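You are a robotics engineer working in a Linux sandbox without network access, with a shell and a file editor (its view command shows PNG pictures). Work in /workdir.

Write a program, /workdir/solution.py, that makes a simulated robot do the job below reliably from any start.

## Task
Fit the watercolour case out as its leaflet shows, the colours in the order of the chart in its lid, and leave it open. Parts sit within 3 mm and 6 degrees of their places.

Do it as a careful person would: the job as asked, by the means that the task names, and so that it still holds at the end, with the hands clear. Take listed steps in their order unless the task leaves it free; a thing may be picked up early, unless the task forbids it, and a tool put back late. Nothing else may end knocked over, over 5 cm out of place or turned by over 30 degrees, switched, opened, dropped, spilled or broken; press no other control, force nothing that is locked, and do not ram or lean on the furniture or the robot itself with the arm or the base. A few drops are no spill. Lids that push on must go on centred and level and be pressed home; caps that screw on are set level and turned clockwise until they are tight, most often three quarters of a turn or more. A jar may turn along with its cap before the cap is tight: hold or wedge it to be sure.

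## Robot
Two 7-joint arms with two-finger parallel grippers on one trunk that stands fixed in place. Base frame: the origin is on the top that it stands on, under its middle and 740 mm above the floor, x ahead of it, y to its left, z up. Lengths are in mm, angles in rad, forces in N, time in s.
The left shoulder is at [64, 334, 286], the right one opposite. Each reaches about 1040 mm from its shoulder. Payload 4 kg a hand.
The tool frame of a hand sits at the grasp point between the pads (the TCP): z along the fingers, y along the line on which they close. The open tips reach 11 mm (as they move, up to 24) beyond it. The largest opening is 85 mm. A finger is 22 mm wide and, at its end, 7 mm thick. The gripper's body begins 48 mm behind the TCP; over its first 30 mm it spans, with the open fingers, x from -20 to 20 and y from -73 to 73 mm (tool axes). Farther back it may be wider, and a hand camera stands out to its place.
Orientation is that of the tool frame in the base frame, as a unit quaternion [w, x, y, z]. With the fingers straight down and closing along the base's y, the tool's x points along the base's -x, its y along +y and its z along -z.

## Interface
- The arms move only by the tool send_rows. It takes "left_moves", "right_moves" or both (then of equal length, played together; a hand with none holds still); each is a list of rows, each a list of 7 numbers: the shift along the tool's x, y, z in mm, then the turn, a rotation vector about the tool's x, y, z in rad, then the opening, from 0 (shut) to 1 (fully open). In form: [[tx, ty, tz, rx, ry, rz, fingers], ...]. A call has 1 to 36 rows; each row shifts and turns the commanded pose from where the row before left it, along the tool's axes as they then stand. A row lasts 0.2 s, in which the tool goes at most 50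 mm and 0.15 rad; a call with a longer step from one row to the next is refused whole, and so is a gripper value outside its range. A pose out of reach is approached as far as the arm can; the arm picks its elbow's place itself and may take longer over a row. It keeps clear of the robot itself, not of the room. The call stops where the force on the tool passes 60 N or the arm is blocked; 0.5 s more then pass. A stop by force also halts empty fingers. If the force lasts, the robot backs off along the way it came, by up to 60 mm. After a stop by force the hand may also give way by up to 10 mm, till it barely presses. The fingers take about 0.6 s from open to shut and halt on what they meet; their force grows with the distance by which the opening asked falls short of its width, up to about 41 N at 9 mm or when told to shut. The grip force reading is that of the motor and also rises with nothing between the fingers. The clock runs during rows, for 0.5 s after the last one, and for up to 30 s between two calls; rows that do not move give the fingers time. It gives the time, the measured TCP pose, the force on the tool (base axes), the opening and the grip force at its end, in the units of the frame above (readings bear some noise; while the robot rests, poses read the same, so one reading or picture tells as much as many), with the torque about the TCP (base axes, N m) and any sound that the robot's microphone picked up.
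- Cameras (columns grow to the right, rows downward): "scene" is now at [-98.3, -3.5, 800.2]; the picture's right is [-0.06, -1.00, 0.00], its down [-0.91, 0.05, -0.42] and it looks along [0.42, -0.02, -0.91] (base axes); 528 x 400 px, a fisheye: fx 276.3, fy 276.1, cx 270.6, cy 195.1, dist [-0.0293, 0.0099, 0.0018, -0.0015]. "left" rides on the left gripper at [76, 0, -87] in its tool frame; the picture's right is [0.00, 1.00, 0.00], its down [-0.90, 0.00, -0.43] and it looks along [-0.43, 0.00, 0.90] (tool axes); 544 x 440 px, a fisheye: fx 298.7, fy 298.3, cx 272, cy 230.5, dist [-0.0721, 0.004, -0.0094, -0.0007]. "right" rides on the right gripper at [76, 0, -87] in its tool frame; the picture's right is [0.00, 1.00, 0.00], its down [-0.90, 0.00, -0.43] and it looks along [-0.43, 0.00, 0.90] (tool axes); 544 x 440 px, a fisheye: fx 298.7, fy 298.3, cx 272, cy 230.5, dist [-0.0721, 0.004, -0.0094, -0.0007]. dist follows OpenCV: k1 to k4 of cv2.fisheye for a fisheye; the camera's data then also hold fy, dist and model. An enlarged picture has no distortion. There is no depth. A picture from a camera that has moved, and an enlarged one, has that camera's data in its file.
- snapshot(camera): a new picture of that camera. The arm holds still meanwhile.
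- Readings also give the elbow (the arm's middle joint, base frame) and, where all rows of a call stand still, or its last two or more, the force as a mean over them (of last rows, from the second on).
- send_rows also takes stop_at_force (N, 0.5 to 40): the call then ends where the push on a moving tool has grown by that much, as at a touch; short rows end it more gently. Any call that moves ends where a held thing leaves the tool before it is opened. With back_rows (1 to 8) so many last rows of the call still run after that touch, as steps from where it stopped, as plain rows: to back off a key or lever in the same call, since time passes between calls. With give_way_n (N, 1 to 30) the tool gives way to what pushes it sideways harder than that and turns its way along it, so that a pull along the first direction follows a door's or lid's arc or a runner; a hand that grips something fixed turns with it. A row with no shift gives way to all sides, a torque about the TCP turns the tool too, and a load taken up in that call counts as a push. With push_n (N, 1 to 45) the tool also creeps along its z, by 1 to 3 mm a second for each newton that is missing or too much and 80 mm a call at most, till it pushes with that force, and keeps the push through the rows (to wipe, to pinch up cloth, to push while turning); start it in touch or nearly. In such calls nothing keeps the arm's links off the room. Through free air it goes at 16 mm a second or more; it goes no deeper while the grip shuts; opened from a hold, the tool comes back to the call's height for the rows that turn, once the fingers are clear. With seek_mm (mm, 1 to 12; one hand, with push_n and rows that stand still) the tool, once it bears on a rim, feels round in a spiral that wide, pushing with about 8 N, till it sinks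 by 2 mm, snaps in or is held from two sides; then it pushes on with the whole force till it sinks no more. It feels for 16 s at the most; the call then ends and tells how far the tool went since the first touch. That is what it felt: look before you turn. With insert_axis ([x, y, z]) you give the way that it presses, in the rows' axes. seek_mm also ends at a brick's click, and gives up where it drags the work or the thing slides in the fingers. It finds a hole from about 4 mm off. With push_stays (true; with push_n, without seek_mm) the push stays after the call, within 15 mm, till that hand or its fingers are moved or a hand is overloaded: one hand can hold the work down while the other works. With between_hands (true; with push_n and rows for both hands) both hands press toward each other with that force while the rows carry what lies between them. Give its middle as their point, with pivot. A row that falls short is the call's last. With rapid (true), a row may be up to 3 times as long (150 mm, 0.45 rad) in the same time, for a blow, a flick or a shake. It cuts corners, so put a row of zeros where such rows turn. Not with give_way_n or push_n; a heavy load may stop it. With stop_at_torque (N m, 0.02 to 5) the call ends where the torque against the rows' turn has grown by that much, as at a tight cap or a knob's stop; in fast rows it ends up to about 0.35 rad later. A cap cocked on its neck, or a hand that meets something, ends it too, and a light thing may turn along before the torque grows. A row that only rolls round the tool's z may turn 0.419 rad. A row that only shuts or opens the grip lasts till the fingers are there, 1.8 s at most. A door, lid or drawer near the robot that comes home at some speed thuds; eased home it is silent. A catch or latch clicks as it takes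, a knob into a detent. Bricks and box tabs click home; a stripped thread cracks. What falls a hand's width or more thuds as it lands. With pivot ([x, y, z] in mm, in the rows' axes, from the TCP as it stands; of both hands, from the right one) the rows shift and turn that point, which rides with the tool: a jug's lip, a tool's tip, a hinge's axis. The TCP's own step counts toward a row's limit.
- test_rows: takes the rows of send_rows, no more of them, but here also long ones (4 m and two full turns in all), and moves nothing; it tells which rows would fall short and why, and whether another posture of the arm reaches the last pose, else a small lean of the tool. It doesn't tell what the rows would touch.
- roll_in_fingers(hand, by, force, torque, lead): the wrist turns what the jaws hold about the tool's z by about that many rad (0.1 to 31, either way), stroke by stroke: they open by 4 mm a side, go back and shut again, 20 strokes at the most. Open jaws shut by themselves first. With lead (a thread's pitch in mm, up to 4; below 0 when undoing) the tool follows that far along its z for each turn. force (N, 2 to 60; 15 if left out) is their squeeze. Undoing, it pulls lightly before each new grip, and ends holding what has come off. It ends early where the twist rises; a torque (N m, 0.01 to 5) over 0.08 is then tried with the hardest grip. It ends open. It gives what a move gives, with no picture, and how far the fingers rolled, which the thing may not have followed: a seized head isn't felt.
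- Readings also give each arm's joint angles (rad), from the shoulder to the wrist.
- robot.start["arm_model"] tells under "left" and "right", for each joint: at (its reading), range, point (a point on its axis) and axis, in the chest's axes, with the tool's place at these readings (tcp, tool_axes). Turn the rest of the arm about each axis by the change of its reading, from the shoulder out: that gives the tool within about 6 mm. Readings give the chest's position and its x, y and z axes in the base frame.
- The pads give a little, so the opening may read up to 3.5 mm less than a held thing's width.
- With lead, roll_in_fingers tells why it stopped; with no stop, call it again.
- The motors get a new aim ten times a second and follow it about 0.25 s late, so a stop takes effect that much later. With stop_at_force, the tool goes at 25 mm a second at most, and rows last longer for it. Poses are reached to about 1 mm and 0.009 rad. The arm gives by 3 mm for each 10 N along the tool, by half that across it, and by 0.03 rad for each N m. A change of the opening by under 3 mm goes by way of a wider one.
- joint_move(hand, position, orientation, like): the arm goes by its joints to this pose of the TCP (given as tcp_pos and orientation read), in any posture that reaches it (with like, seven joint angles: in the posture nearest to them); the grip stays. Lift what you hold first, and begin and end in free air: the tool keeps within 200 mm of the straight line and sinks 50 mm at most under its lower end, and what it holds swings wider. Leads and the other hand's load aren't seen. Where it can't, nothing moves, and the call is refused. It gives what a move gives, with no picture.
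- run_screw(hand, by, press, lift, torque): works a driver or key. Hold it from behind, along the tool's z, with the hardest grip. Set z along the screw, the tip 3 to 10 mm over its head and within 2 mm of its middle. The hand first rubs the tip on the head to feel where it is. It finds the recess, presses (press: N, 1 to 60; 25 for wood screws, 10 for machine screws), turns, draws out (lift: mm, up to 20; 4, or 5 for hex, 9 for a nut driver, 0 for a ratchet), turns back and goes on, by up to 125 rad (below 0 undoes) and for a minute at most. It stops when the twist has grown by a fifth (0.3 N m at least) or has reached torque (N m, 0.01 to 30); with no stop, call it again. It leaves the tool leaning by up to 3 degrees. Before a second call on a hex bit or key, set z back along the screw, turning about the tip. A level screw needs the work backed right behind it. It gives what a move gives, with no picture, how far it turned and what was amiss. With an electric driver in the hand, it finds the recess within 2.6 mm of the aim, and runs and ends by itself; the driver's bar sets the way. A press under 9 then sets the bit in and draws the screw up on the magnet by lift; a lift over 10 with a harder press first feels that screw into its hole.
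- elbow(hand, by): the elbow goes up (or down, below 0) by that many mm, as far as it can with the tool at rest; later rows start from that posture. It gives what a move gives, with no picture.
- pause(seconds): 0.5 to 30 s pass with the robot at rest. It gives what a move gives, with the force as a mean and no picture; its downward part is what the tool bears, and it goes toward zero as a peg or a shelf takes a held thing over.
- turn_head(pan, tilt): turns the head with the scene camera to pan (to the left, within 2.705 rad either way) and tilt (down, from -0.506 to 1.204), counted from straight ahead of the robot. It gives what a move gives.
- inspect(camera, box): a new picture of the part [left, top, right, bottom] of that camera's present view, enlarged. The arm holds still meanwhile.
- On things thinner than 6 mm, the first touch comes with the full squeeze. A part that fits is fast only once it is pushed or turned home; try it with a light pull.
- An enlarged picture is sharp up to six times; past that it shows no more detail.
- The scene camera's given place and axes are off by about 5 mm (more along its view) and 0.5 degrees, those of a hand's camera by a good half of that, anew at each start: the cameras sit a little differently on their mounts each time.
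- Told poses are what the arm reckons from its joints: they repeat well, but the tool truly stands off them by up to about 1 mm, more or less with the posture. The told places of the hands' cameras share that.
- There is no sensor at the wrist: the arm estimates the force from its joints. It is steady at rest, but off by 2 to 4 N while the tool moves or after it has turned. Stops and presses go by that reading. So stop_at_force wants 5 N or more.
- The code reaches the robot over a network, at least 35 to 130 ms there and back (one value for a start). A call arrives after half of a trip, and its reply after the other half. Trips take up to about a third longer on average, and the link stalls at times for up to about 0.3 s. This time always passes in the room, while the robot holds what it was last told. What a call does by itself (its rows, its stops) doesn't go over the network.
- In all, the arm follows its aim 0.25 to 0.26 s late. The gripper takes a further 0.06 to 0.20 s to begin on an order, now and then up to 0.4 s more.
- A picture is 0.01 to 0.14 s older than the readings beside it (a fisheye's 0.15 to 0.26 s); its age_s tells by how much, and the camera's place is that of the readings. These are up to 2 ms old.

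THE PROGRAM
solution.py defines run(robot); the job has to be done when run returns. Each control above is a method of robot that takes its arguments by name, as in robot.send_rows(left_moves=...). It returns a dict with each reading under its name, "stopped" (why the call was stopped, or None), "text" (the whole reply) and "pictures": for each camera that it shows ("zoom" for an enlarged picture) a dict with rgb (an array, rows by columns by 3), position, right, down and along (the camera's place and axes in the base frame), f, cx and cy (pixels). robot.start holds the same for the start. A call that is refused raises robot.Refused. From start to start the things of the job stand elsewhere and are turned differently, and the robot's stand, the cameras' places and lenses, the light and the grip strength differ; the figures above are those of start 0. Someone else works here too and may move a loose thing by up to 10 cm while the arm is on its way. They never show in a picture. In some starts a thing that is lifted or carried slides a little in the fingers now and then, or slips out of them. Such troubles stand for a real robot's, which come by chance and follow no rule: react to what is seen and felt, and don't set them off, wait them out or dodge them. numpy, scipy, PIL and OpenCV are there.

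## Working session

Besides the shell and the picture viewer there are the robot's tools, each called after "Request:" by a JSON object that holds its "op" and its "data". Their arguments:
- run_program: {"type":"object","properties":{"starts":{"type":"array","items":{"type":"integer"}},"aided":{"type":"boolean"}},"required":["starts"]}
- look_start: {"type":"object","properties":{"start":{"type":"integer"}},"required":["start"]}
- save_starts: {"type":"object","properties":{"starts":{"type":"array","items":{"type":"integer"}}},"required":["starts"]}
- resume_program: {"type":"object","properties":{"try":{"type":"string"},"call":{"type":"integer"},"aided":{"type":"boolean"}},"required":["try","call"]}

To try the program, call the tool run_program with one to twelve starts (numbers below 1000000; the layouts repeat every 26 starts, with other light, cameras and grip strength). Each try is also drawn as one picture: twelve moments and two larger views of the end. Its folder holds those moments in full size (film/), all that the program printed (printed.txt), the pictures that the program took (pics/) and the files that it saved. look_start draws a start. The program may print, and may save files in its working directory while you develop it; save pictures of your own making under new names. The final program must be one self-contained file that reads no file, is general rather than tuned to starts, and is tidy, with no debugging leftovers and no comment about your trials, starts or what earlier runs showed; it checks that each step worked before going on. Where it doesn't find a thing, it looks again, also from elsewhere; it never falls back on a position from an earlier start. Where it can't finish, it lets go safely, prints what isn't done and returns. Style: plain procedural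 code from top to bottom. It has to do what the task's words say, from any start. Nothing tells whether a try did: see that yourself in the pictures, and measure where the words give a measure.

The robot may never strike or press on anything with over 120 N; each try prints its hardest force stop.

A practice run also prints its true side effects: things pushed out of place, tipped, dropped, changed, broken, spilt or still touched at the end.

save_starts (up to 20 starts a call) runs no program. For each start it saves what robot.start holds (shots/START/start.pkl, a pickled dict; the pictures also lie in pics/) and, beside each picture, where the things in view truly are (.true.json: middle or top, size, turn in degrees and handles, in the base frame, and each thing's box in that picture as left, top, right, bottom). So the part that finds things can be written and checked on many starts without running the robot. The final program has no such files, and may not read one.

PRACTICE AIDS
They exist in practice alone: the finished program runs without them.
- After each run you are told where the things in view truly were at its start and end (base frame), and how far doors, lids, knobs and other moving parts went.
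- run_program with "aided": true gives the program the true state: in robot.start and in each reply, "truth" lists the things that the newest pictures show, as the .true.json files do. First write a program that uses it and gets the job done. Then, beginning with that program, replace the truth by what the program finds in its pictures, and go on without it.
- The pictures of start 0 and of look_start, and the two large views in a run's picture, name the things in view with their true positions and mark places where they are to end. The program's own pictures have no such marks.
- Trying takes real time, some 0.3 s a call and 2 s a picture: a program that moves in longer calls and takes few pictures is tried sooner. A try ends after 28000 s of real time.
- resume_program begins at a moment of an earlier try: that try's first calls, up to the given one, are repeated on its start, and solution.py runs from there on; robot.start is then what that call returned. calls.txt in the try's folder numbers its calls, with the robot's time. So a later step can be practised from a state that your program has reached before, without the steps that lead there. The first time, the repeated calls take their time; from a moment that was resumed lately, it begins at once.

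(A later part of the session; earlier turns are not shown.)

```bash
cd /workdir/dev; cat p3_arm.py; cat p4_job.py
```

```text
# ---------------------------------------------------------------- the arm
def read_pose(reading, hand="right"):
    w, x, y, z = reading[hand + "_orientation"]
    return pose(reading[hand + "_tcp_pos"], Rotation.from_quat([x, y, z, w]).as_rotvec())


def tool_pose(arm):
    return read_pose(arm.reading)


def width_of(arm):
    return arm.reading["right_width"]


def is_empty(arm):
    return width_of(arm) < arm.opening * FULL_OPENING + 2


def hand_pose(position, yaw=0.0, lean=0.0):
    """Fingers down, the camera on the side that yaw points to, the wrist leaning that way too."""
    return flat_pose(*position, yaw) @ FINGERS_DOWN @ pose(turn=(0, -lean, 0))


def camera_side(tool):
    return np.arctan2(tool[1, 0], tool[0, 0])


def rows_between(A, B, opening, pace):
    """Rows of at most pace mm each; slow rows turn slowly too."""
    shift, turn = B[:3, 3] - A[:3, 3], six(between(A, B))[3:]
    count = int(max(1, np.ceil(np.linalg.norm(shift) / pace), np.ceil(np.linalg.norm(turn) / min(0.14, pace / 50))))
    axes = [(A @ pose(turn=turn * i / count))[:3, :3] for i in range(count)]
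    return [[float(v) for v in (*(R.T @ shift / count), *(turn / count), opening)] for R in axes]


def move(arm, goals, width=None, pace=40.0, rest=1, **options):
    """Takes the tool through these poses. Gives why it stopped short, or None."""
    if width is not None:
        arm.opening = float(np.clip(width / FULL_OPENING, 0, 1))
    rows = [row for A, B in zip([tool_pose(arm)] + goals, goals) for row in rows_between(A, B, arm.opening, pace)]
    rows += [[0, 0, 0, 0, 0, 0, arm.opening]] * rest
    stopped = None
    while rows and not stopped:
        arm.reading = arm.robot.send_rows(right_moves=rows[:36], **options)
        rows, stopped = rows[36:], arm.reading["stopped"]
    return stopped


def height_of(arm):
    return arm.reading["right_tcp_pos"][2]


def rise(arm, height):
    """Goes straight up to this height of the TCP."""
    if height > height_of(arm):
        move(arm, [shifted(tool_pose(arm), Z * (height - height_of(arm)))], pace=12.0)


def lower(arm, height, pace):
    """Goes straight down to this height of the TCP, or to a touch. Gives the height that it reached."""
    stopped = move(arm, [shifted(tool_pose(arm), Z * (height - height_of(arm)))], pace=pace, stop_at_force=8.0)
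    reached = height_of(arm)
    if not stopped and reached > height + 1.2:
        move(arm, [shifted(tool_pose(arm), Z * (reached - height))], rest=0)
    return reached


def settle(arm, goal, point):
    """Nudges the tool, whose joints stick a little, until this point of it is as at the goal."""
    for _ in range(5):
        tool = tool_pose(arm)
        shift = (apply(goal, point) - apply(tool, point)) * (X + Y)
        roll = six(between(tool, goal))[5]
        if np.abs(shift).max() < 0.35 and abs(roll) < 0.0045:
            return
        shift *= np.abs(shift) >= 0.25
        roll *= abs(roll) >= 0.0045
        move(arm, [shifted(tool, 0.7 * np.clip(shift, -1.5, 1.5)) @ pose(turn=0.7 * roll * Z)], rest=0)


def travel(arm, case, goal, width=None):
    """Goes to the goal without sinking below either end, keeping in front of the lid."""
    def in_front(T):
        return shifted(T, case[:3, 0] * max(0.0, 10 - between(case, T)[0, 3]))
    here = tool_pose(arm)
    start, end = in_front(here), in_front(goal)
    turn = camera_side(end) - camera_side(start)
    halfway = pose(turn=Z * turn / 2) @ start
    halfway[:3, 3] = (start[:3, 3] + end[:3, 3]) / 2
    near = np.linalg.norm(goal[:2, 3] - here[:2, 3]) < 45 and abs(turn) < 0.3
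    return move(arm, [goal] if near else [start, halfway, end, goal], width)


def as_view(arm, picture):
    tool = tool_pose(arm)
    return {**picture, "pose": tool @ arm.mount, "tool": tool, "hidden": hand_boxes(tool, width_of(arm))}


def close_view(arm, points):
    """An enlarged picture that takes in these points."""
    lens = as_view(arm, arm.robot.start["pictures"]["right"])
    rows, columns = lens["rgb"].shape[:2]
    uv = project(lens, points)
    middle = (uv.min(0) + uv.max(0)) / 2
    half = np.clip(np.ptp(uv, axis=0).max() / 2, 46, 150)
    middle = np.clip(middle, half, np.array([columns, rows]) - half)
    box = [int(v) for v in (*(middle - half), *(middle + half))]
    return as_view(arm, arm.robot.inspect(camera="right", box=box)["pictures"]["zoom"])


def around(T, half_x, half_y):
    return apply(T, [(half_x, 0, 0), (-half_x, 0, 0), (0, half_y, 0), (0, -half_y, 0)])


def clear_left_hand(robot):
    here = read_pose(robot.start, "left")
    above = shifted(here, Z * max(0.0, 330 - here[2, 3]))
    aside = shifted(above, [450 - here[0, 3], max(0.0, 300 - here[1, 3]), 0])
    robot.send_rows(left_moves=(rows_between(here, above, 1.0, 40) + rows_between(above, aside, 1.0, 40))[:36])


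def face_the_robot(arm, goal):
    """Brings the hand to the goal, rolling the wrist through the middle of its range."""
    here = tool_pose(arm)
    position = np.array([*here[:2, 3], max(here[2, 3], 300.0)])
    yaw = camera_side(here)
    yaw = yaw - 2 * np.pi * np.round((yaw - arm.reading["right_joint angles"][6]) / (2 * np.pi))
    halfway = hand_pose((position + [*goal[:2, 3], position[2]]) / 2, yaw / 2)
    move(arm, [hand_pose(position, yaw), halfway, goal], width=FULL_OPENING)


def calibrate_camera(arm):
    """Finds how the camera truly sits, from the finger pads in its picture; if need be, over other ground."""
    for _ in range(4):
        tool, marks = tool_pose(arm), finger_marks(width_of(arm))
        view = close_view(arm, apply(tool, [(0, y, z) for y in (-58, 58) for z in (-30, 15)]))
        view = {**view, "pose": NOMINAL_MOUNT, "hidden": []}
        T, share = fit([view], [marks], np.eye(4), (9, 9, 9, 0, 0, 0), (4, 4, 4, 0.005, 0.005, 0.005))
        if share > 0.6:
            arm.mount = np.linalg.inv(T) @ NOMINAL_MOUNT
            return True
        move(arm, [shifted(tool, (60, 50, 0))])
    return False


# ---------------------------------------------------------------- the steps of the leaflet
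def leaflet_steps():
    """Each step has its part's place in the case's frame. It comes to hold where the part was last seen,
    and the tool's poses at which it was picked up and checked."""
    def step(name, kind, place, **more):
        return SimpleNamespace(name=name, kind=kind, place=place, done=False,
                               seen=None, picked_at=None, checked_from=None, **more)
    rails = [step(name, "rail", flat_pose(*xy, HEIGHT["rail"] - POCKET_DEPTH)) for name, xy in RAIL_POCKETS.items()]
    blocks = [step(f"colour {i + 1} of the chart", "block",
                   rail.place @ flat_pose(0, y, HEIGHT["block"] - POCKET_DEPTH, np.pi / 2), rail=rail, swatch=i)
              for i, (rail, y) in enumerate(product(rails, PAN_POCKETS))]
    cups = [step(kind, kind, flat_pose(*CUP_POCKETS[kind], HEIGHT[kind] - POCKET_DEPTH, yaw))
            for kind, yaw in (("dipper", 0.0), ("well", np.pi / 2))]
    return rails + blocks + cups + [step("brush", "brush", flat_pose(*BRUSH_PLACE, np.pi / 2))]


def views_from_above(arm, job, attempt):
    """Three views side by side over the work; each attempt takes them from somewhere else."""
    middle = np.array([SHOULDER[0] + 270, SHOULDER[1] + 25]) if job.case is None else job.case[:2, 3] + [15, 0]
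    middle += [(0, 0), (70, -70), (30, 70), (140, 0)][attempt % 4]
    views = []
    for side in (-190, 0, 190):
        spot = hand_pose((middle[0], middle[1] + side, 240))
        if job.case is None:
            move(arm, [spot], FULL_OPENING)
        else:
            travel(arm, job.case, spot, FULL_OPENING)
        views.append(close_view(arm, around(flat_pose(middle[0] + 15, middle[1] + side, PLAN_HEIGHT), 170, 150)))
    return views


def look_at_chart(arm, job):
    """Notes the chart's colours, with the paper as white. Gives whether it could read them."""
    corners = apply(chart_pose(job.case), [(x, y, 0) for x in (0, 150) for y in (-120, 120)])
    for distance, height, lean in ((95, 240, 0.55), (130, 210, 0.7), (70, 260, 0.45)):
        travel(arm, job.case, job.case @ hand_pose((distance, 0, height), lean=lean))
        chart = read_chart(close_view(arm, corners), job.case)
        if chart is not None:
            swatches, paper = chart
            job.balance, job.paper = paper.mean() / paper, paper.mean()
            job.swatches = swatches * job.balance
            return True
    return False


def survey(arm, job, attempt):
    """Finds the case and reads the chart, if that is still to do. Gives the parts that lie loose."""
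    views = views_from_above(arm, job, attempt)
    case = case_in(views)
    if case is None:
        return []
    job.case = case if job.case is None else shifted(case, Z * (job.case[2, 3] - case[2, 3]))
    if job.swatches is None and not look_at_chart(arm, job):
        return []
    placed = [(step.kind, job.case @ step.place) for step in job.steps if step.done]
    return [thing for thing in things_in([behind(view, [lid_box(case)]) for view in views], job.balance)
            if all(kind != thing.kind or gap_to(kind, T, thing.pose[:3, 3])[0] > -6 for kind, T in placed)]


def doubt(job, step, thing):
    """How little this thing looks like the step's part; from 5 on it is no match."""
    if thing.kind != step.kind:
        return 5.0
    unlike = colour_gaps(job.swatches[step.swatch], thing.colour)[0, 0] if step.kind == "block" else 0.0
    return min(5.0, 15 * (0.85 - thing.score) + unlike)


def examine(arm, job, thing):
    """The pose of a part that may lie on top of something and askew, from two sides; None if it isn't there.
    It lies somewhere on the line along which it was seen."""
    ray = (thing.pose[:3, 3] - thing.eye) / (thing.pose[2, 3] - thing.eye[2])
    guesses = [shifted(thing.pose, ray * lift) for lift in range(-6, 28, 6)]
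    half_x, half_y = HALF[thing.kind]
    x, y = guesses[3][:2, 3]
    views = []
    for side in (-45, 45):
        travel(arm, job.case, hand_pose((max(x, job.case[0, 3] + 15), y + side, 115)), FULL_OPENING)
        views.append(close_view(arm, np.concatenate([around(T, half_x + 16, half_y + 16) for T in guesses])))
    turns = np.minimum(0.45, [20 / half_y, 22 / half_x, 6 / max(half_x, half_y)])
    turns *= [thing.kind != "brush", True, SYMMETRY[thing.kind] > 0]
    fits = [fit(views, [marks_of(thing.kind, T, view, False) for view in views], T, (6, 6, 3, *turns),
                (5, 5, 5, *(turns + 1e-3))) for T in guesses]
    part, share = max(fits, key=lambda result: result[1])
    if share < 0.58 or any(s.done and np.linalg.norm(between(job.case @ s.place, part)[:3, 3]) < 4 for s in job.steps):
        return None
    return part if tilt_of(part) > 0.04 else levelled(part)


def find_parts(arm, job, step, attempt):
    """Shares the loose parts out among the open steps, and makes sure of this step's own.
    Of the rails the nearer is taken first, for one that lies on the case would be in the way."""
    things = survey(arm, job, attempt)
    steps = [step] + [other for other in job.steps if other is not step and not other.done]
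    doubts = np.array([[doubt(job, s, thing) for thing in things] for s in steps])
    for j, thing in enumerate(things):
        if step.kind == thing.kind == "rail":
            doubts[0, j] -= 3 * np.exp(-np.linalg.norm(between(job.case @ step.place, thing.pose)[:2, 3]) / 150)
    chosen = {i: j for i, j in zip(*linear_sum_assignment(doubts)) if doubts[i, j] < 5}
    for i, j in chosen.items():
        steps[i].seen = things[j].pose
    spare = [j for j in np.argsort(doubts[0]) if doubts[0, j] < 5 and j not in chosen.values()]
    for j in ([chosen[0]] if 0 in chosen else []) + spare[:2]:
        step.seen = examine(arm, job, things[j])
        if step.seen is not None:
            return


# ---------------------------------------------------------------- picking a part up
def room_at_lid(case, tool, width):
    lid, half = lid_box(case)
    boxes = hand_boxes(tool, width) + [(tool @ pose((0, 0, -150)), np.array([52, 52, 50])),
                                       (tool @ pose((70, 0, -95)), np.array([28, 25, 22]))]
    grid = np.stack(np.meshgrid(*[np.linspace(-1, 1, 7)] * 3), -1).reshape(-1, 3)
    points = np.concatenate([apply(between(lid, box), grid * size) for box, size in boxes])
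    return (np.abs(points) - half).max(1).min()


def room_to_fold(tool):
    return np.linalg.norm(apply(tool, -WRIST_LENGTH * Z) - SHOULDER) - WRIST_FROM_SHOULDER


def tool_for(step, part, held):
    """The tool's pose that has the part here, tipped a little where the arm can't fold far enough."""
    foot = apply(part, -HEIGHT[step.kind] * Z)
    tools = [turned(part @ np.linalg.inv(held), foot, tip * Y) for tip in np.linspace(0, 0.07, 15)]
    return next((tool for tool in tools if room_to_fold(tool) >= 0), tools[-1])


def room_for_fingers(job, step, tool):
    width = GRIPS[step.kind][2]
    tips = apply(tool, [(x, side * (width / 2 + y), tip_reach(width))
                        for x in (-11, 0, 11) for side in (-1, 1) for y in (0, 6.6)])
    others = [("case", job.case)] + [(s.kind, job.case @ s.place if s.done else s.seen)
                                     for s in job.steps if s is not step and (s.done or s.seen is not None)]
    return min([gap_to(kind, T, tips).min() for kind, T in others if T[2, 3] > tips[:, 2].min() - 1], default=50)


def choose_grip(job, step):
    """The grip that leaves the most room, here and in the case. Gives the part's pose, which may be any
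    that looks the same, the tool's pose in it, and the part's pose in the closed fingers."""
    width, depth, opening, _ = GRIPS[step.kind]
    turns = np.arange(0, 2 * np.pi, np.pi if SYMMETRY[step.kind] else np.pi / 12)
    leans = (0.0,) if step.kind == "block" else (0.0, 0.07, 0.1, 0.15, 0.25, -0.07, -0.2)
    options = []
    for turn, lean, righted in product(turns, leans, (0.0, 0.5, 1.0) if tilt_of(step.seen) > 0.04 else (0.0,)):
        own, hands = (0.0, turn) if step.kind == "brush" else (turn, 0.0)
        part = step.seen @ pose(turn=own * Z)
        stance = part @ pose(turn=righted * six(between(part, levelled(part)))[3:])
        held = np.linalg.inv(hand_pose((0, 0, 6 * abs(lean) - depth), hands, lean) @ pose(-Z * tip_reach(width)))
        tools = tool_for(step, stance, held), job.case @ step.place @ np.linalg.inv(held)
        worth = (min(room_for_fingers(job, step, tools[0]), 4)
                 + min(*(room_at_lid(job.case, tool, opening) for tool in tools), 8)
                 + 2 * min(*(room_to_fold(tool) for tool in tools), 0) + 5 * min(room_to_fold(tools[0]), 0)
                 - 30 * max(abs(camera_side(tools[0])) - 2.6, 0)
                 - abs(camera_side(tools[0]) - camera_side(tools[1])) + 0.5 * np.sin(camera_side(tools[1]))
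                 - 5 * abs(lean) - 15 * tilt_of(between(part, tools[0] @ held)))
        options.append((worth, part, between(part, tools[0]), held))
    return max(options, key=lambda option: option[0])[1:]


def has_its_colour(job, step, view, T):
    """Whether this block's paint, measured against its white rim, is most like its own swatch."""
    paint = apply(T, [(x, y, 0) for x in np.linspace(-8, 8, 5) for y in np.linspace(-15, 15, 7)])
    rim = apply(T, np.array(rectangle((0, 0, 0), 12.4, 19.4, "top", step=3))[:, 0])
    white = np.percentile(colours_at(view, rim).mean(1), 70)
    colour = np.median(colours_at(view, paint), axis=0) * job.balance * job.paper / white
    gaps = colour_gaps(colour, job.swatches)[0]
    return gaps[step.swatch] < gaps.min() + 1.0


def sight_part(arm, job, step, rough):
    """The pose of a part that was seen about here, from close by; None if it isn't there."""
    half_x, half_y = HALF[step.kind]
    view = close_view(arm, around(rough, half_x + 16, half_y + 16))
    turn = 4 / max(half_x, half_y) if SYMMETRY[step.kind] else 0.0
    T, share = fit([view], [marks_of(step.kind, rough, view)], rough, (7, 7, 3, 0, 0, turn),
                   (5, 5, 1.5, 0.004, 0.004, max(turn, 1e-3)))
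    if share < (0.7 if step.kind == "rail" else 0.6):
        return None
    return T if step.kind != "block" or has_its_colour(job, step, view, T) else None


def carrying_height(job, kind, tool, part):
    """This pose of the tool, raised so that the part's underside clears all that is in the case."""
    return shifted(tool, Z * max(10.0, job.case[2, 3] + 26 + HEIGHT[kind] - part[2, 3]))


def holds(arm, step):
    return -4.5 < width_of(arm) - GRIPS[step.kind][0] < 1.5


def pick(arm, job, step):
    """Lifts the step's part. Gives whether the hand holds it."""
    width, depth, opening, _ = GRIPS[step.kind]
    rough, grip, held = choose_grip(job, step)
    travel(arm, job.case, carrying_height(job, step.kind, rough @ grip, rough), opening)
    part = sight_part(arm, job, step, rough)
    if part is None:
        return False
    step.seen, tool = part, part @ grip
    if step.picked_at is None or gap_to("case", job.case, part[:3, 3])[0] > 30:
        step.picked_at = tool
    above, near = carrying_height(job, step.kind, tool, part), shifted(tool, Z * (depth + 7))
    move(arm, [above, near], pace=15.0)
    settle(arm, near, Z * tip_reach(width))
    if lower(arm, tool[2, 3], 4.0) < tool[2, 3] + max(2.0, depth - 3.5):
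        move(arm, [], max(width - 10, 0))
        arm.held = between(tool_pose(arm), tool @ held)
        if holds(arm, step):
            rise(arm, above[2, 3])
            return not is_empty(arm)
    move(arm, [], opening)
    rise(arm, above[2, 3])
    return False


# ---------------------------------------------------------------- setting a part in its place
def view_of_place(arm, job, step):
    return close_view(arm, around(job.case @ step.place, 80, 80))


def sight_place(job, step, view):
    """The pose in which this view shows the step's place; None if the case isn't where it was."""
    done = [s for s in job.steps if s.done and s is not step]
    rails = [s for s in done if s.kind == "rail"]
    posts = [(job.case @ pose((0, y, 6)), np.array([11.0, 5.0, 6.5])) for y in BRUSH_RESTS]
    view = behind(view, posts + [part_box(s.kind, job.case @ s.place) for s in done if s.kind != "rail"])
    views = [behind(view, [part_box("rail", job.case @ s.place, 0.2) for s in rails])] + [view] * len(rails)
    models = [case_marks([s.name for s in done])] + [marks_at(s.place, rail_marks(False)) for s in rails]
    height = 0.0 if rails else 1.0
    case, share = fit(views, models, job.case, (5, 5, 1.5 * height, 0, 0, 0.02),
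                      (3, 3, height + 0.01, 0.003, 0.003, 0.02))
    if share < 0.4:
        return None
    place = levelled(case @ step.place)
    if rails:
        place[2, 3] = (job.case @ step.place)[2, 3]
    job.case = place @ np.linalg.inv(step.place)
    if step.kind != "block":
        return place
    rail, _ = fit([view], [rail_marks(False)], job.case @ step.rail.place, (0.5, 0.5, 0, 0, 0, 0),
                  (0.5, 0.5, 0.1, 0.002, 0.002, 0.005))
    return levelled(rail @ between(step.rail.place, step.place))


def sight_held(arm, step, view, with_foot):
    """Finds how the part lies in the fingers now. Gives whether it shows there, square to the pads."""
    expected = view["tool"] @ arm.held
    part, share = fit([view], [marks_of(step.kind, expected, view, with_foot)], expected, (8, 1, 6, 0, 0.3, 0),
                      (3, 0.5, 2.5, 0.01, 0.1, 0.03 if SYMMETRY[step.kind] else 1e-3))
    if share < 0.55 or abs(six(between(expected, part))[5]) > 0.06:
        return False
    arm.held = between(view["tool"], part)
    return True


def let_go(arm, job, step):
    """Opens the fingers and raises them clear of all that is in the case."""
    opening = GRIPS[step.kind][3]
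    move(arm, [], opening)
    rise(arm, max(height_of(arm) + 12, job.case[2, 3] + 36 + tip_reach(opening)))


def put_back(arm, job, step):
    """Sets the held part down where it was picked up."""
    travel(arm, job.case, shifted(step.picked_at, Z * 45))
    lower(arm, step.picked_at[2, 3] - 6, 3.0)
    let_go(arm, job, step)


def lead_in(job, step, target, seat):
    """The way in for a rail, which fits closely all round. Tipped, it dips one corner into the pocket
    and slides it up to the two walls there, which then guide it as it comes level."""
    axes = job.case[:3, :2] * -np.sign(step.place[0, 3])
    corner = apply(target, -HEIGHT["rail"] * Z) + axes @ HALF["rail"]
    stages = [(-1.6, 9.5, -0.035, 0.08), (-1.6, 5.0, -0.035, 0.08), (1.4, 5.0, -0.035, 0.08),
              (1.8, 4.5, 0.0, 0.08), (2.2, 3.5, 0.0, 0.0)]
    return [shifted(turned(seat, corner, axes @ tip), axes @ (slide, slide) + height * Z)
            for slide, height, *tip in stages]


def is_down(arm, job, step, target):
    """Whether a new picture shows the held part's whole foot below the rim of its place."""
    if not (holds(arm, step) and sight_held(arm, step, view_of_place(arm, job, step), False)):
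        return False
    foot = around(tool_pose(arm) @ arm.held @ pose(-HEIGHT[step.kind] * Z), *HALF[step.kind])
    return foot[:, 2].max() < target[2, 3] - HEIGHT[step.kind] + 4.4


def lower_in(arm, job, step, target, seat):
    """Lowers the held part into its place, feeling for it if it lands on the rim. Gives whether it got down."""
    way = lead_in(job, step, target, seat) if step.kind == "rail" else [shifted(seat, Z * (POCKET_DEPTH + 2.5))]
    move(arm, [shifted(way[0], Z * 20)], pace=15.0)
    if lower(arm, way[0][2, 3], 5.0) > way[0][2, 3] + 1.8:
        return False
    settle(arm, way[0], apply(arm.held, -HEIGHT[step.kind] * Z))
    if len(way) > 1:
        move(arm, way[1:], pace=1.5, rest=0)
    reached = lower(arm, seat[2, 3] - 1.5, 1.5)
    if not holds(arm, step):
        return False
    if step.kind == "brush":
        return reached < seat[2, 3] + 3.0
    if is_down(arm, job, step, target):
        return True
    move(arm, [], push_n=9.0, seek_mm=2.0, insert_axis=[float(v) for v in -tool_pose(arm)[2, :3]])
    return is_down(arm, job, step, target)


def set_in(arm, job, step):
    """Carries the held part to its place and lowers it in. Gives whether it let go of it there."""
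    target = job.case @ step.place
    above = carrying_height(job, step.kind, tool_for(step, target, arm.held), target)
    travel(arm, job.case, above)
    for _ in range(2):
        view = view_of_place(arm, job, step)
        if not (holds(arm, step) and sight_held(arm, step, view, True)):
            break
        target = sight_place(job, step, behind(view, [part_box(step.kind, view["tool"] @ arm.held)]))
        if target is None:
            break
        if lower_in(arm, job, step, target, tool_for(step, target, arm.held)):
            let_go(arm, job, step)
            return True
        rise(arm, above[2, 3])
    if not is_empty(arm):
        put_back(arm, job, step)
    return False


def sits_in_place(arm, job, step):
    """Looks from just above the step's place whether its part lies there, level and fully down."""
    view = view_of_place(arm, job, step)
    target = sight_place(job, step, behind(view, [part_box(step.kind, job.case @ step.place)]))
    if target is None:
        return False
    part, share = fit([view], [marks_of(step.kind, target, view, False)], target, (10, 3, 3, 0, 0, 0),
                      (2, 2, 2, 0.03, 0.03, 0.05 if SYMMETRY[step.kind] else 1e-3))
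    off = six(between(target, part))
    return share > 0.65 and np.abs(off[:3]).max() < 2.7 and np.abs(off[3:]).max() < 0.08


# ---------------------------------------------------------------- the job
def take_step(arm, job, step):
    """Finds the step's part, sets it in and checks it; whatever fails, it starts with a new search."""
    for attempt in range(6):
        if step.seen is None:
            find_parts(arm, job, step, attempt // 2)
        if step.seen is not None and pick(arm, job, step) and set_in(arm, job, step):
            step.done, step.checked_from = sits_in_place(arm, job, step), tool_pose(arm)
        step.seen = None
        if step.done:
            return


def look_over(arm, job):
    """Checks each part in the full case once more. The blocks answer for the rails under them."""
    for step in job.steps:
        if step.kind != "rail":
            travel(arm, job.case, step.checked_from, GRIPS[step.kind][3])
            step.done = sits_in_place(arm, job, step)


def fit_out(arm, job):
    """Takes the open steps in their order, as far as they succeed."""
    for _ in range(2):
        for step in job.steps:
            if not step.done:
                take_step(arm, job, step)
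            if not step.done:
                return
        look_over(arm, job)
        if all(step.done for step in job.steps):
            return


def withdraw(arm):
    """Sets down what the hand may still hold, and raises it clear."""
    if not is_empty(arm):
        lower(arm, BOARD_TOP + 15, 5.0)
        move(arm, [], width_of(arm) + 6)
    rise(arm, 240)


def run(robot):
    arm = SimpleNamespace(robot=robot, reading=robot.start, opening=1.0, mount=NOMINAL_MOUNT, held=None)
    job = SimpleNamespace(steps=leaflet_steps(), case=None, swatches=None, balance=None, paper=None)
    try:
        clear_left_hand(robot)
        face_the_robot(arm, hand_pose((SHOULDER[0] + 270, SHOULDER[1] - 165, 240)))
        if calibrate_camera(arm):
            fit_out(arm, job)
        else:
            print("The hand's camera doesn't show the fingers plainly.")
    except robot.Refused as refusal:
        print("A call was refused:", refusal)
    withdraw(arm)
    missing = [step.name for step in job.steps if not step.done]
    print("Not done: " + ", ".join(missing) if missing else "The case is fitted out and stands open.")
```

```bash
cd /workdir/dev; ls; cat stats.py; cat tail_log.py; python3 stats.py 032
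```

```text
G.py
_e.py
_t.py
b1.py
base.py
build.sh
bundle.py
he0.npy
he0.py
m_brush.py
m_brush2.py
m_brush3.py
m_case.py
m_cup.py
m_cup2.py
m_cup3.py
m_cup4.py
m_f2.py
m_fing.py
m_lid.py
m_lid2.py
m_mv.py
m_parts.py
meas.py
p1_geo.py
p2_find.py
p3_arm.py
p4_job.py
show.py
stats.py
sub.py
t_find.py
t_fing.py
t_held.py
t_marg.py
t_marg2.py
t_marg3.py
t_neg.py
tail_drop.py
tail_gap.py
tail_ins.py
tail_log.py
tail_neg.py
tail_nudge.py
tail_survey.py
tools.py
"""stats.py RUNPREFIX...: margins of all fits"""
import sys,re,glob,collections,numpy as np
np.set_printoptions(suppress=True,precision=2,linewidth=200)
S=collections.defaultdict(list); short=collections.defaultdict(list)
for pre in sys.argv[1:]:
  for d in sorted(glob.glob(f'/workdir/runs/{pre}_*')):
    kind='-'; name=''; notes=[]; ws=[]
    for l in open(d+'/trace.txt'):
        if 'grip yaw' in l:
            name=l.split(' grip')[0]; kind=next(k for k in ('rail','colour','dipper','well','brush') if k in name)
        m=re.match(r'\s+fit#(\d+) (\w+) share ([\d.]+) d \[(.*)\]',l)
        if m:
            v=np.array(m[4].split(),float); S[m[2],kind if m[2] not in('case_in',) else '-'].append((float(m[3]),v,d.split('/')[-1]+'#'+m[1]))
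            if m[2]=='sight_held' and (np.abs(v[:3]).max()>1.0 or np.abs(v[3:]).max()>2): notes.append(f'HELD {name} #{m[1]} {v}')
        if 'FEEL' in l: notes.append('feel '+name.replace(' of the chart','')+' '+(re.search(r'touch: (\[.*?\])',l) or [0,''])[1])
        if 'SURVEY' in l: notes.append('survey')
    print(d.split('/')[-1],'; '.join(notes[1:]))
for k,v in sorted(S.items()):
    sh=np.array([x[0] for x in v]); D=np.array([x[1] for x in v])
    print(f'{k[0]:16s}{k[1]:7s} n={len(v):3d} share min {sh.min():.2f} ({v[sh.argmin()][2]}) med {np.median(sh):.2f} mean',D.mean(0),'max',np.abs(D).max(0))


# ---- dev logging
import pickle, time, sys, traceback
np.set_printoptions(suppress=True, linewidth=200, precision=2)
_LOG = []
_out = open('trace.txt', 'w')
def _say(*a):
    print(*a, file=_out, flush=True)
def _wrap(name, show):
    f = globals()[name]
    def g(*a, **k):
        r = f(*a, **k)
        try: show(r, *a, **k)
        except Exception: _say(traceback.format_exc())
        return r
    globals()[name] = g
def _s6(T): 
    return None if T is None else np.r_[T[:3, 3], six(levelled(T))[5] * 57.3, tilt_of(T) * 57.3].round(2)
def _fit(r, views, models, expected, span, sigma):
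    who = sys._getframe(2).f_code.co_name
    if who == 'sits_in_place' and sys._getframe(2).f_locals['step'].done: who = 'over_' + sys._getframe(2).f_locals['step'].kind
    _LOG.append(dict(who=who, views=views, models=models, expected=expected, span=span, sigma=sigma, T=r[0], share=r[1]))
    d = six(between(expected, r[0])); d[3:] *= 57.3
    _say(f'   fit#{len(_LOG) - 1} {who} share {r[1]:.2f} d', d)
_wrap('fit', _fit)
_calls = [0]
def _move(r, arm, goals, width=None, pace=40.0, rest=1, **o):
    t = arm.reading.get('text', '')
    snd = [l for l in t.splitlines() if 'sound' in l.lower() or 'heard' in l.lower()]
    if r or o or snd or not goals:
        _say('   move', sys._getframe(2).f_code.co_name, 't', arm.reading['clock'], 'stopped', r and r[:70], 'guard' if o else '', 'tcp', np.array(arm.reading['right_tcp_pos']), 'F', np.array(arm.reading['right_force']), 'w', width_of(arm), snd)
_wrap('move', _move)
_wrap('settle', lambda r, arm, goal, point: _say('   settle', apply(goal, point) - apply(tool_pose(arm), point), round(six(between(tool_pose(arm), goal))[5], 4), 'F', np.array(arm.reading['right_force'])))
_wrap('find_parts', lambda r, arm, job, step, n: _say('SURVEY', n, _s6(job.case), [None if s.seen is None else s.seen[:3, 3].round().astype(int).tolist() for s in job.steps if not s.done]))
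_wrap('views_from_above', lambda r, *a: _LOG.append(dict(who='above', views=r)))
_wrap('choose_grip', lambda r, job, step: _say(step.name, 'grip yaw', round(camera_side(r[0] @ r[1]) * 57.3), 'lean', round(-np.arcsin(r[2][0, 2]), 2), 'off', round(tilt_of(r[1] @ r[2]), 2)))
_wrap('sight_part', lambda r, *a: _say('  part', _s6(r)))
_wrap('sight_place', lambda r, *a: _say('  place', _s6(r)))
_wrap('pick', lambda r, arm, job, step: r or print('pick failed', step.name, arm.reading['clock']))
_wrap('set_in', lambda r, arm, job, step: (_say('  set_in', r), r or getattr(globals().get('_S'), 'dropped', 0) or print('set_in failed', step.name, arm.reading['clock'])))
_wrap('sits_in_place', lambda r, arm, job, step: (_say('  sits', step.name, r), r or print('check failed', step.name, arm.reading['clock'])))
_wrap('is_down', lambda r, arm, job, step, target: (_say('   down' if r else '   FEEL not down', (around(tool_pose(arm) @ arm.held @ pose(-HEIGHT[step.kind] * Z), *HALF[step.kind])[:, 2] - target[2, 3] + HEIGHT[step.kind]).round(1)), r or print('not down', step.name, arm.reading['clock'])))
_wrap('lower', lambda r, arm, h, pace: _say('   lowered to', round(h, 1), 'short by', round(r - h, 1)))
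_run = run
def run(robot):
    try:
        _run(robot)
    finally:
        pickle.dump(_LOG, open('log.pkl', 'wb'))
032_start10055 HELD brush #99 [ 0.41 -0.11 -1.56  0.   -2.11  0.15]
032_start1046 HELD colour 8 of the chart #79 [ 0.14 -0.05  2.37 -0.06 -0.35 -0.14]
032_start11056 HELD colour 5 of the chart #55 [0.62 0.57 1.11 0.02 0.42 0.03]; HELD colour 5 of the chart #58 [-0.71  0.2  -1.15  0.04 -0.33  0.09]; HELD well #95 [-0.3   0.03  0.38 -0.01 -5.9  -0.  ]; feel well ; HELD well #96 [ 0.61 -0.01  0.06 -0.01  6.02  0.  ]
032_start12057 HELD brush #99 [ 0.43 -0.01 -1.8  -0.   -2.17  0.05]
032_start2047 survey; survey; HELD colour 6 of the chart #81 [ 0.49 -0.03  0.05 -0.46 -0.63 -3.35]; HELD colour 8 of the chart #97 [-0.03  0.6   2.02  0.03  0.04 -0.19]
032_start3048 HELD colour 4 of the chart #47 [-0.2   0.28  3.1  -0.01 -0.23  0.19]; HELD colour 4 of the chart #50 [-0.42  0.03  1.9  -0.03  0.38  0.09]; feel colour 4 ; feel colour 4 ; feel colour 4 ; feel colour 4 ; survey; HELD brush #118 [ 0.09 -0.02 -1.12 -0.   -2.26 -0.11]
032_start4049 HELD dipper #87 [-0.24  1.1   0.13 -0.19  0.32  0.  ]
032_start5050 HELD dipper #89 [-0.9   0.1   0.51 -0.43 -5.42 -0.  ]; feel dipper ; HELD dipper #90 [ 1.34 -0.07  2.35  0.27  6.34 -0.  ]
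032_start6051 survey; HELD colour 3 of the chart #51 [-0.24  0.02  3.03 -0.    0.78  0.05]; HELD brush #108 [ 0.39 -0.16 -1.51  0.   -2.33  0.18]
032_start7052 survey
032_start8053 survey
032_start9054 HELD brush #99 [ 0.1  -0.15 -1.64 -0.   -2.3  -0.16]
calibrate_camera-       n= 12 share min 0.85 (032_start10055#0) med 0.91 mean [ 0.14 -0.14  1.49 -0.03 -0.06  0.03] max [3.96 3.71 6.79 0.21 0.15 0.19]
case_in         -       n= 18 share min 0.81 (032_start3048#58) med 0.90 mean [-0.18  0.01 -0.53  0.04 -0.06  0.06] max [1.09 0.94 1.31 0.19 0.32 0.46]
examine         -       n= 72 share min 0.19 (032_start5050#9) med 0.64 mean [ 2.93 -0.65 -4.8   0.09  0.21 -0.46] max [12.49  9.51 13.68 16.95 14.71  6.21]
examine         colour  n= 12 share min 0.39 (032_start2047#79) med 0.93 mean [-0.94 -2.09 -1.01 -5.27  2.29  0.93] max [ 6.    4.34 18.13 14.99 12.94  4.8 ]
examine         dipper  n=  6 share min 0.27 (032_start8053#93) med 0.81 mean [-2.67  2.66 -2.04 -0.31 -7.24 -0.  ] max [ 8.72  5.19 11.23  2.27 22.83  0.01]
examine         rail    n= 18 share min 0.24 (032_start2047#24) med 0.69 mean [-0.87 -1.72 -5.25  0.41 -3.22 -0.24] max [12.87 10.05 17.25 11.28 28.92  2.57]
over_block      brush   n= 96 share min 0.90 (032_start4049#117) med 0.99 mean [ 0.45 -0.21  0.83 -0.11 -0.31  0.11] max [1.08 1.28 1.34 0.43 1.05 1.47]
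over_brush      brush   n= 12 share min 0.78 (032_start2047#150) med 0.81 mean [-0.05  0.65  0.92 -0.03 -0.7  -0.  ] max [0.68 1.01 1.23 0.07 1.01 0.25]
over_dipper     brush   n= 12 share min 0.84 (032_start2047#146) med 0.87 mean [-0.15 -0.03  0.34  0.11  0.42  0.  ] max [1.42 0.44 0.62 0.28 0.91 0.  ]
over_well       brush   n= 12 share min 0.88 (032_start10055#130) med 0.91 mean [ 0.37 -0.29  0.28 -0.17  0.21  0.  ] max [0.58 0.75 0.57 0.32 0.34 0.  ]
read_chart      -       n= 12 share min 0.99 (032_start12057#3) med 1.00 mean [ 0.17 -0.1  -0.09  0.    0.03 -0.01] max [1.12 1.14 0.88 0.42 0.28 0.12]
sight_held      brush   n= 12 share min 0.88 (032_start5050#100) med 0.95 mean [ 0.23 -0.03 -0.9   0.   -1.58 -0.05] max [0.43 0.28 1.8  0.01 2.33 0.39]
sight_held      colour  n=198 share min 0.69 (032_start2047#81) med 0.90 mean [-0.1  -0.02 -0.08 -0.04  0.27 -0.03] max [0.71 0.73 3.1  0.46 1.16 3.35]
sight_held      dipper  n= 25 share min 0.79 (032_start5050#89) med 0.87 mean [0.07 0.11 0.07 0.03 0.26 0.  ] max [1.34 1.1  2.35 0.43 6.34 0.  ]
sight_held      rail    n= 48 share min 0.66 (032_start5050#17) med 0.88 mean [-0.02  0.02 -0.05 -0.01 -0.03  0.03] max [0.5  0.72 0.48 0.18 0.81 0.19]
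sight_held      well    n= 25 share min 0.85 (032_start10055#95) med 0.88 mean [-0.08  0.08 -0.01 -0.    0.26  0.  ] max [0.74 0.92 0.49 0.19 6.02 0.  ]
sight_part      brush   n= 12 share min 0.89 (032_start8053#107) med 0.94 mean [-0.69 -0.76 -0.28  0.   -0.    0.42] max [1.95 2.43 0.84 0.   0.1  0.48]
sight_part      colour  n= 98 share min 0.90 (032_start2047#96) med 0.94 mean [-0.1   0.23  0.14 -0.   -0.06  2.21] max [3.73 1.81 0.73 0.02 0.15 6.18]
sight_part      dipper  n= 13 share min 0.89 (032_start5050#86) med 0.91 mean [-1.72 -0.21  0.09 -0.02  0.19  0.  ] max [2.8  1.09 0.78 0.06 0.3  0.  ]
sight_part      rail    n= 27 share min 0.62 (032_start7052#10) med 0.88 mean [ 1.24 -0.28  0.06 -0.06 -0.11 -0.15] max [9.68 6.45 0.8  0.21 0.19 1.82]
sight_part      well    n= 12 share min 0.83 (032_start8053#101) med 0.87 mean [ 0.94 -0.15  0.1  -0.02  0.03  0.  ] max [2.08 1.93 0.66 0.05 0.11 0.  ]
sight_place     brush   n=252 share min 0.55 (032_start5050#111) med 0.78 mean [-0.01 -0.02  0.01 -0.    0.02  0.  ] max [0.91 1.11 0.07 0.33 0.37 0.81]
sight_place     colour  n=388 share min 0.58 (032_start3048#103) med 0.75 mean [ 0.03  0.03  0.01  0.01 -0.04  0.01] max [1.34 1.41 0.1  0.26 0.32 0.68]
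sight_place     dipper  n= 24 share min 0.71 (032_start5050#88) med 0.81 mean [ 0.05  0.07  0.    0.01 -0.07 -0.04] max [0.52 0.55 0.   0.28 0.15 0.25]
sight_place     rail    n= 48 share min 0.62 (032_start2047#29) med 0.94 mean [ 0.11  0.1   0.07 -0.03 -0.06 -0.06] max [2.78 2.19 0.76 0.18 0.42 0.4 ]
sight_place     well    n= 24 share min 0.70 (032_start2047#114) med 0.81 mean [-0.07 -0.04  0.    0.01  0.07  0.05] max [0.71 0.63 0.   0.09 0.21 0.38]
sits_in_place   brush   n= 12 share min 0.80 (032_start2047#120) med 0.83 mean [-0.07  0.68  0.95 -0.02 -0.67 -0.  ] max [0.64 1.01 1.5  0.08 1.09 0.25]
sits_in_place   colour  n= 96 share min 0.96 (032_start9054#69) med 0.99 mean [ 0.43 -0.56  0.76 -0.11 -0.3   0.12] max [1.16 1.19 1.3  0.39 0.86 1.85]
sits_in_place   dipper  n= 12 share min 0.81 (032_start5050#92) med 0.86 mean [-0.02  0.03  0.32  0.06  0.37  0.  ] max [1.05 0.42 0.53 0.23 0.74 0.  ]
sits_in_place   rail    n= 24 share min 0.83 (032_start1046#21) med 0.86 mean [ 0.23 -0.13  0.21 -0.06 -0.21  0.11] max [0.68 1.03 0.44 0.25 0.39 0.47]
sits_in_place   well    n= 12 share min 0.89 (032_start10055#97) med 0.91 mean [ 0.34 -0.38  0.15 -0.16  0.2   0.  ] max [0.68 0.82 0.49 0.29 0.35 0.  ]
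```

```bash
cd /workdir; ls runs | tail -20; ls runs/032_start2047; cat runs/032_start2047/printed.txt | head -150
```

```text
030_start42
030_start43
030_start44
030_start45
031_start10
031_start11
031_start2
031_start9
032_start10055
032_start1046
032_start11056
032_start12057
032_start2047
032_start3048
032_start4049
032_start5050
032_start6051
032_start7052
032_start8053
032_start9054
calls.txt
film
film.png
log.pkl
pics
printed.txt
solution.py
trace.txt
set_in failed front rail 61.7
set_in failed colour 6 of the chart 230.1
The case is fitted out and stands open.
```

```bash
cd /workdir; cat runs/032_start2047/trace.txt | cut -c1-220 | sed -n 20,75p; echo ......; grep -n "colour 6" runs/032_start2047/trace.txt
```

```text
  place [ 277.94 -308.92   25.6     0.07    0.  ]
   move lower t 42.6 stopped None guard tcp [ 279.5 -309.7   46.8] F [ 1.1 -0.4  0.3] w 81.3 []
   lowered to 46.4 short by 0.4
   settle [-0.02 -0.12 -0.4 ] -0.0016 F [ 1.1 -0.4  0.3]
   move lower t 47.5 stopped stopped in row 5 (right hand): the force on the tool changed by as muc guard tcp [ 282.4 -307.3   32.7] F [ 0.9 -0.4  2.3] w 81.3 []
   lowered to 31.0 short by 1.7
   fit#13 sight_held share 0.89 d [ 0.15  0.02 -0.14 -0.04 -0.67  0.03]
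   down [ 0.2 -0.   0.1  0.1]
   move let_go t 48.7 stopped None  tcp [ 282.4 -307.2   32.7] F [-0.9 -0.5  1.1] w 85.1 []
  set_in True
   fit#14 sight_place share 0.95 d [ 2.51  1.32  0.01  0.02 -0.01  0.17]
  place [ 280.53 -307.71   25.59    0.24    0.  ]
   fit#15 sits_in_place share 0.87 d [ 0.52  0.52  0.15  0.04 -0.3   0.06]
  sits rail by the hinge True
front rail grip yaw 0 lean -0.0 off 0.0
   fit#16 sight_part share 0.86 d [ 1.99 -0.23 -0.22 -0.1  -0.16  0.09]
  part [ 466.32 -185.04   19.78    0.09    0.19]
   settle [ 0.14 -0.07  0.06] 0.0024 F [-0.7 -1.3  0. ]
   move lower t 56.8 stopped None guard tcp [ 465.7 -185.3   25.8] F [0.5 1.2 0.9] w 85.1 []
   lowered to 25.8 short by 0.0
   move pick t 58.0 stopped None  tcp [ 465.8 -185.2   26. ] F [1.  1.  0.9] w 81.3 []
   move travel t 61.7 stopped stopped in row 8 (right hand): the held thing left the tool; the comma  tcp [ 368.7 -293.6   66.3] F [ 3.3  1.6 -0.3] w 71.0 []
  set_in False
   fit#18 case_in share 0.88 d [-0.68  0.86 -0.56 -0.1   0.28  0.16]
   fit#19 examine share 0.72 d [-0.24  1.    5.65  0.03 -0.1   0.69]
   fit#20 examine share 0.72 d [-1.07 -0.41 -0.35  0.03 -0.09  0.69]
   fit#21 examine share 0.72 d [-1.9  -1.82 -6.35  0.02 -0.1   0.69]
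   fit#22 examine share 0.61 d [ -4.65  -3.25 -11.42   0.45  -7.48   0.68]
   fit#23 examine share 0.61 d [ -5.53  -4.65 -17.25   0.63  -7.32   0.75]
   fit#24 examine share 0.24 d [-7.49 -6.96 -9.11 10.12 -9.23  2.57]
SURVEY 0 [ 319.24 -278.38   21.59    0.16    0.  ] [[452, -204, 20], [391, -32, 24], [313, -449, 24], [313, -112, 24], [392, -531, 24], [312, -531, 24], [392, -110, 24], [392, -449, 24], [311, -30, 24], [232, -30, 35], [
front rail grip yaw 0 lean -0.0 off 0.0
   fit#25 sight_part share 0.85 d [-0.15 -0.03  0.24 -0.08 -0.16 -0.02]
  part [ 451.55 -204.15   19.88    0.3     0.18]
   settle [-0.68 -0.21 -0.54] -0.0012 F [ 2.1 -1.   2.2]
   move lower t 88.3 stopped None guard tcp [ 451.8 -204.1   25. ] F [-1.4  1.  -1.9] w 85.1 []
   lowered to 25.9 short by -0.9
   move pick t 89.5 stopped None  tcp [ 451.7 -203.8   26.1] F [-1.3  1.3  0.6] w 81.3 []
   fit#26 sight_held share 0.68 d [ 0.12  0.42 -0.2   0.03 -0.3   0.1 ]
   fit#27 sight_place share 0.87 d [-0.36  0.15 -0.   -0.05 -0.01  0.1 ]
  place [ 357.5  -307.05   25.59    0.25    0.  ]
   move lower t 95.8 stopped None guard tcp [ 357.  -306.2   46.5] F [ 0.7  1.7 -1.1] w 81.3 []
   lowered to 46.1 short by 0.4
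   settle [-0.1  -0.62 -0.14] 0.0023 F [-0.5  1.3  0. ]
   move lower t 104.5 stopped None guard tcp [ 355.3 -309.6   31.9] F [-0.2  0.8  4.2] w 81.3 []
   lowered to 30.5 short by 1.4
   fit#28 sight_held share 0.90 d [ 0.02 -0.    0.   -0.01  0.18  0.01]
   down [-0.   0.2  0.   0.2]
   move let_go t 106.5 stopped None  tcp [ 355.4 -309.7   32.1] F [ 0.6  0.1 -0.5] w 85.1 []
  set_in True
   fit#29 sight_place share 0.62 d [-2.44 -1.19  0.   -0.08  0.08 -0.32]
  place [ 354.91 -308.47   25.59   -0.07    0.  ]
   fit#30 sits_in_place share 0.84 d [ 0.4  -0.86  0.23 -0.02 -0.21  0.14]
  sits front rail True
colour 1 of the chart grip yaw 91 lean -0.0 off 0.0
   fit#31 sight_part share 0.91 d [ 1.73 -0.45  0.03 -0.01 -0.07 -1.14]
......
199:colour 6 of the chart grip yaw 91 lean -0.0 off 0.0
216:colour 6 of the chart grip yaw 88 lean -0.0 off 0.13
240:  sits colour 6 of the chart True
387:  sits colour 6 of the chart True
```

View /workdir/runs/032_start2047/film.png

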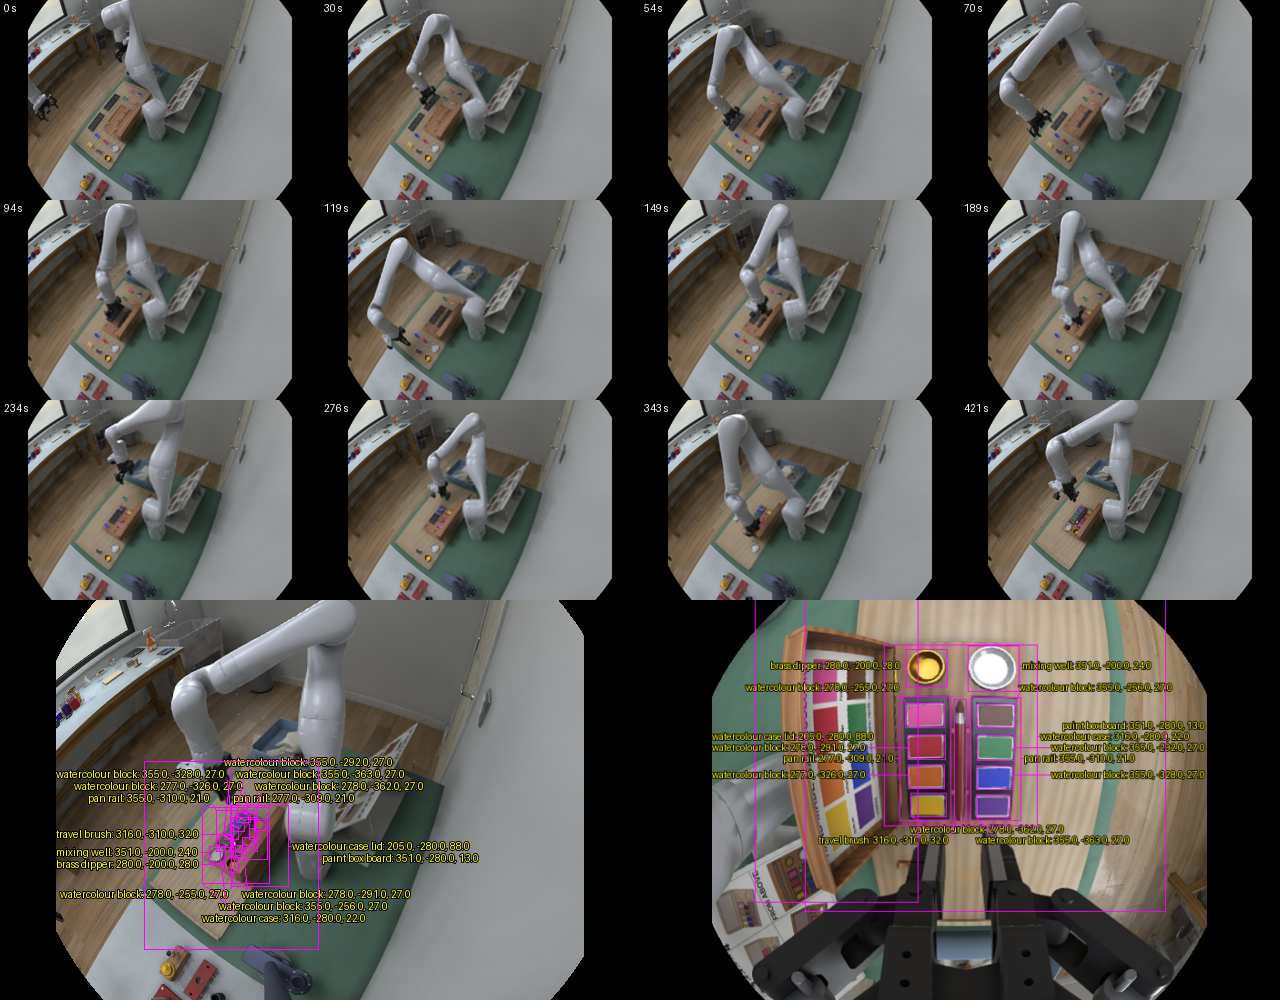

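```bash
cd /workdir; sed -n 199,242p runs/032_start2047/trace.txt | cut -c1-220; echo; grep -n "colour 4" runs/032_start3048/trace.txt
```

```text
colour 6 of the chart grip yaw 91 lean -0.0 off 0.0
   fit#71 sight_part share 0.92 d [-0.23  0.83  0.03 -0.01 -0.01 -4.97]
  part [ 391.43 -110.02   24.03   86.19    0.01]
   settle [ 0.33 -0.76 -0.42] 0.0016 F [-0.4  0.9  0.5]
   move lower t 224.9 stopped None guard tcp [ 391.7 -109.6   39.1] F [-0.3  0.2 -1.2] w 49.9 []
   lowered to 39.6 short by -0.5
   move pick t 226.1 stopped None  tcp [ 391.8 -109.6   39.3] F [-0.7  0.1 -0.9] w 40.0 []
   move travel t 230.1 stopped stopped in row 9 (right hand): the held thing left the tool; the comma  tcp [ 354.9 -327.9   77.6] F [ 0.2 -1.7 -1.1] w 30.1 []
  set_in False
   fit#73 case_in share 0.83 d [-0.16  0.42 -0.37 -0.04 -0.09  0.46]
   fit#74 examine share 0.93 d [ -2.38  -3.05  16.04 -14.98   0.4   -3.07]
   fit#75 examine share 0.92 d [ -0.79  -2.22  10.06 -14.99   0.41  -3.07]
   fit#76 examine share 0.93 d [  0.79  -1.38   4.06 -14.99   0.39  -3.08]
   fit#77 examine share 0.93 d [  2.38  -0.54  -1.93 -14.99   0.39  -3.08]
   fit#78 examine share 0.52 d [ 3.68 -4.34 -7.51  6.14  5.19  0.47]
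   fit#79 examine share 0.39 d [ 1.79 -0.68  0.36  5.77 12.94  2.01]
SURVEY 0 [ 316.73 -280.74   21.59   -0.21    0.  ] [[366, -200, 34], [391, -451, 24], [312, -30, 24], [233, -31, 35], [232, -111, 27], [236, -495, 23]]
colour 6 of the chart grip yaw 88 lean -0.0 off 0.13
   fit#80 sight_part share 0.95 d [-0.46 -0.09  0.19  0.01  0.01  0.02]
  part [ 365.58 -200.63   34.27   88.08   14.98]
   settle [ 0.33  0.25 -0.1 ] 0.0026 F [-0.8  0.  -1.1]
   move lower t 256.9 stopped None guard tcp [ 363.5 -200.4   49.9] F [ 0.2 -0.7  0. ] w 50.6 []
   lowered to 49.7 short by 0.2
   move pick t 258.1 stopped None  tcp [ 363.5 -200.4   50. ] F [1.7 0.3 0. ] w 40.3 []
   fit#81 sight_held share 0.69 d [ 0.49 -0.03  0.05 -0.46 -0.63 -3.35]
   fit#82 sight_place share 0.64 d [-0.13  0.39 -0.   -0.03 -0.06  0.13]
   fit#83 sight_place share 0.67 d [-0.02  0.01  0.03  0.02 -0.    0.09]
  place [ 355.03 -327.39   33.61   90.02    0.  ]
   move lower t 264.4 stopped None guard tcp [ 355.7 -327.2   58.7] F [ 0.8  0.1 -0.4] w 40.3 []
   lowered to 58.9 short by -0.2
   settle [0.32 0.26 0.14] 0.0011 F [ 0.5  1.5 -1.4]
   move lower t 267.1 stopped stopped in row 7 (right hand): the force on the tool changed by as muc guard tcp [ 354.8 -327.5   53.5] F [0.5 1.1 2.1] w 40.3 []
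   lowered to 47.9 short by 5.6
   fit#84 sight_held share 0.78 d [-0.43 -0.03 -0.55 -0.27  0.86 -0.57]
   down [3.3 3.7 3.4 3.6]
   move let_go t 268.4 stopped None  tcp [ 354.8 -327.5   53.4] F [0.9 1.2 1.6] w 46.4 []
  set_in True
   fit#85 sight_place share 0.76 d [ 0.61  0.12  0.    0.07 -0.03 -0.33]
   fit#86 sight_place share 0.75 d [-0.04 -0.01  0.06 -0.   -0.    0.04]
  place [ 355.32 -327.53   33.65   89.64    0.  ]
   fit#87 sits_in_place share 0.98 d [ 0.45 -0.16  1.2  -0.   -0.37  1.85]
  sits colour 6 of the chart True
colour 7 of the chart grip yaw 85 lean -0.0 off 0.0
   fit#88 sight_part share 0.92 d [ 0.24 -0.18  0.1  -0.   -0.05  1.64]

132:colour 4 of the chart grip yaw 85 lean -0.0 off 0.0
179:colour 4 of the chart grip yaw 88 lean -0.0 off 0.0
203:  sits colour 4 of the chart True
390:  sits colour 4 of the chart True
```

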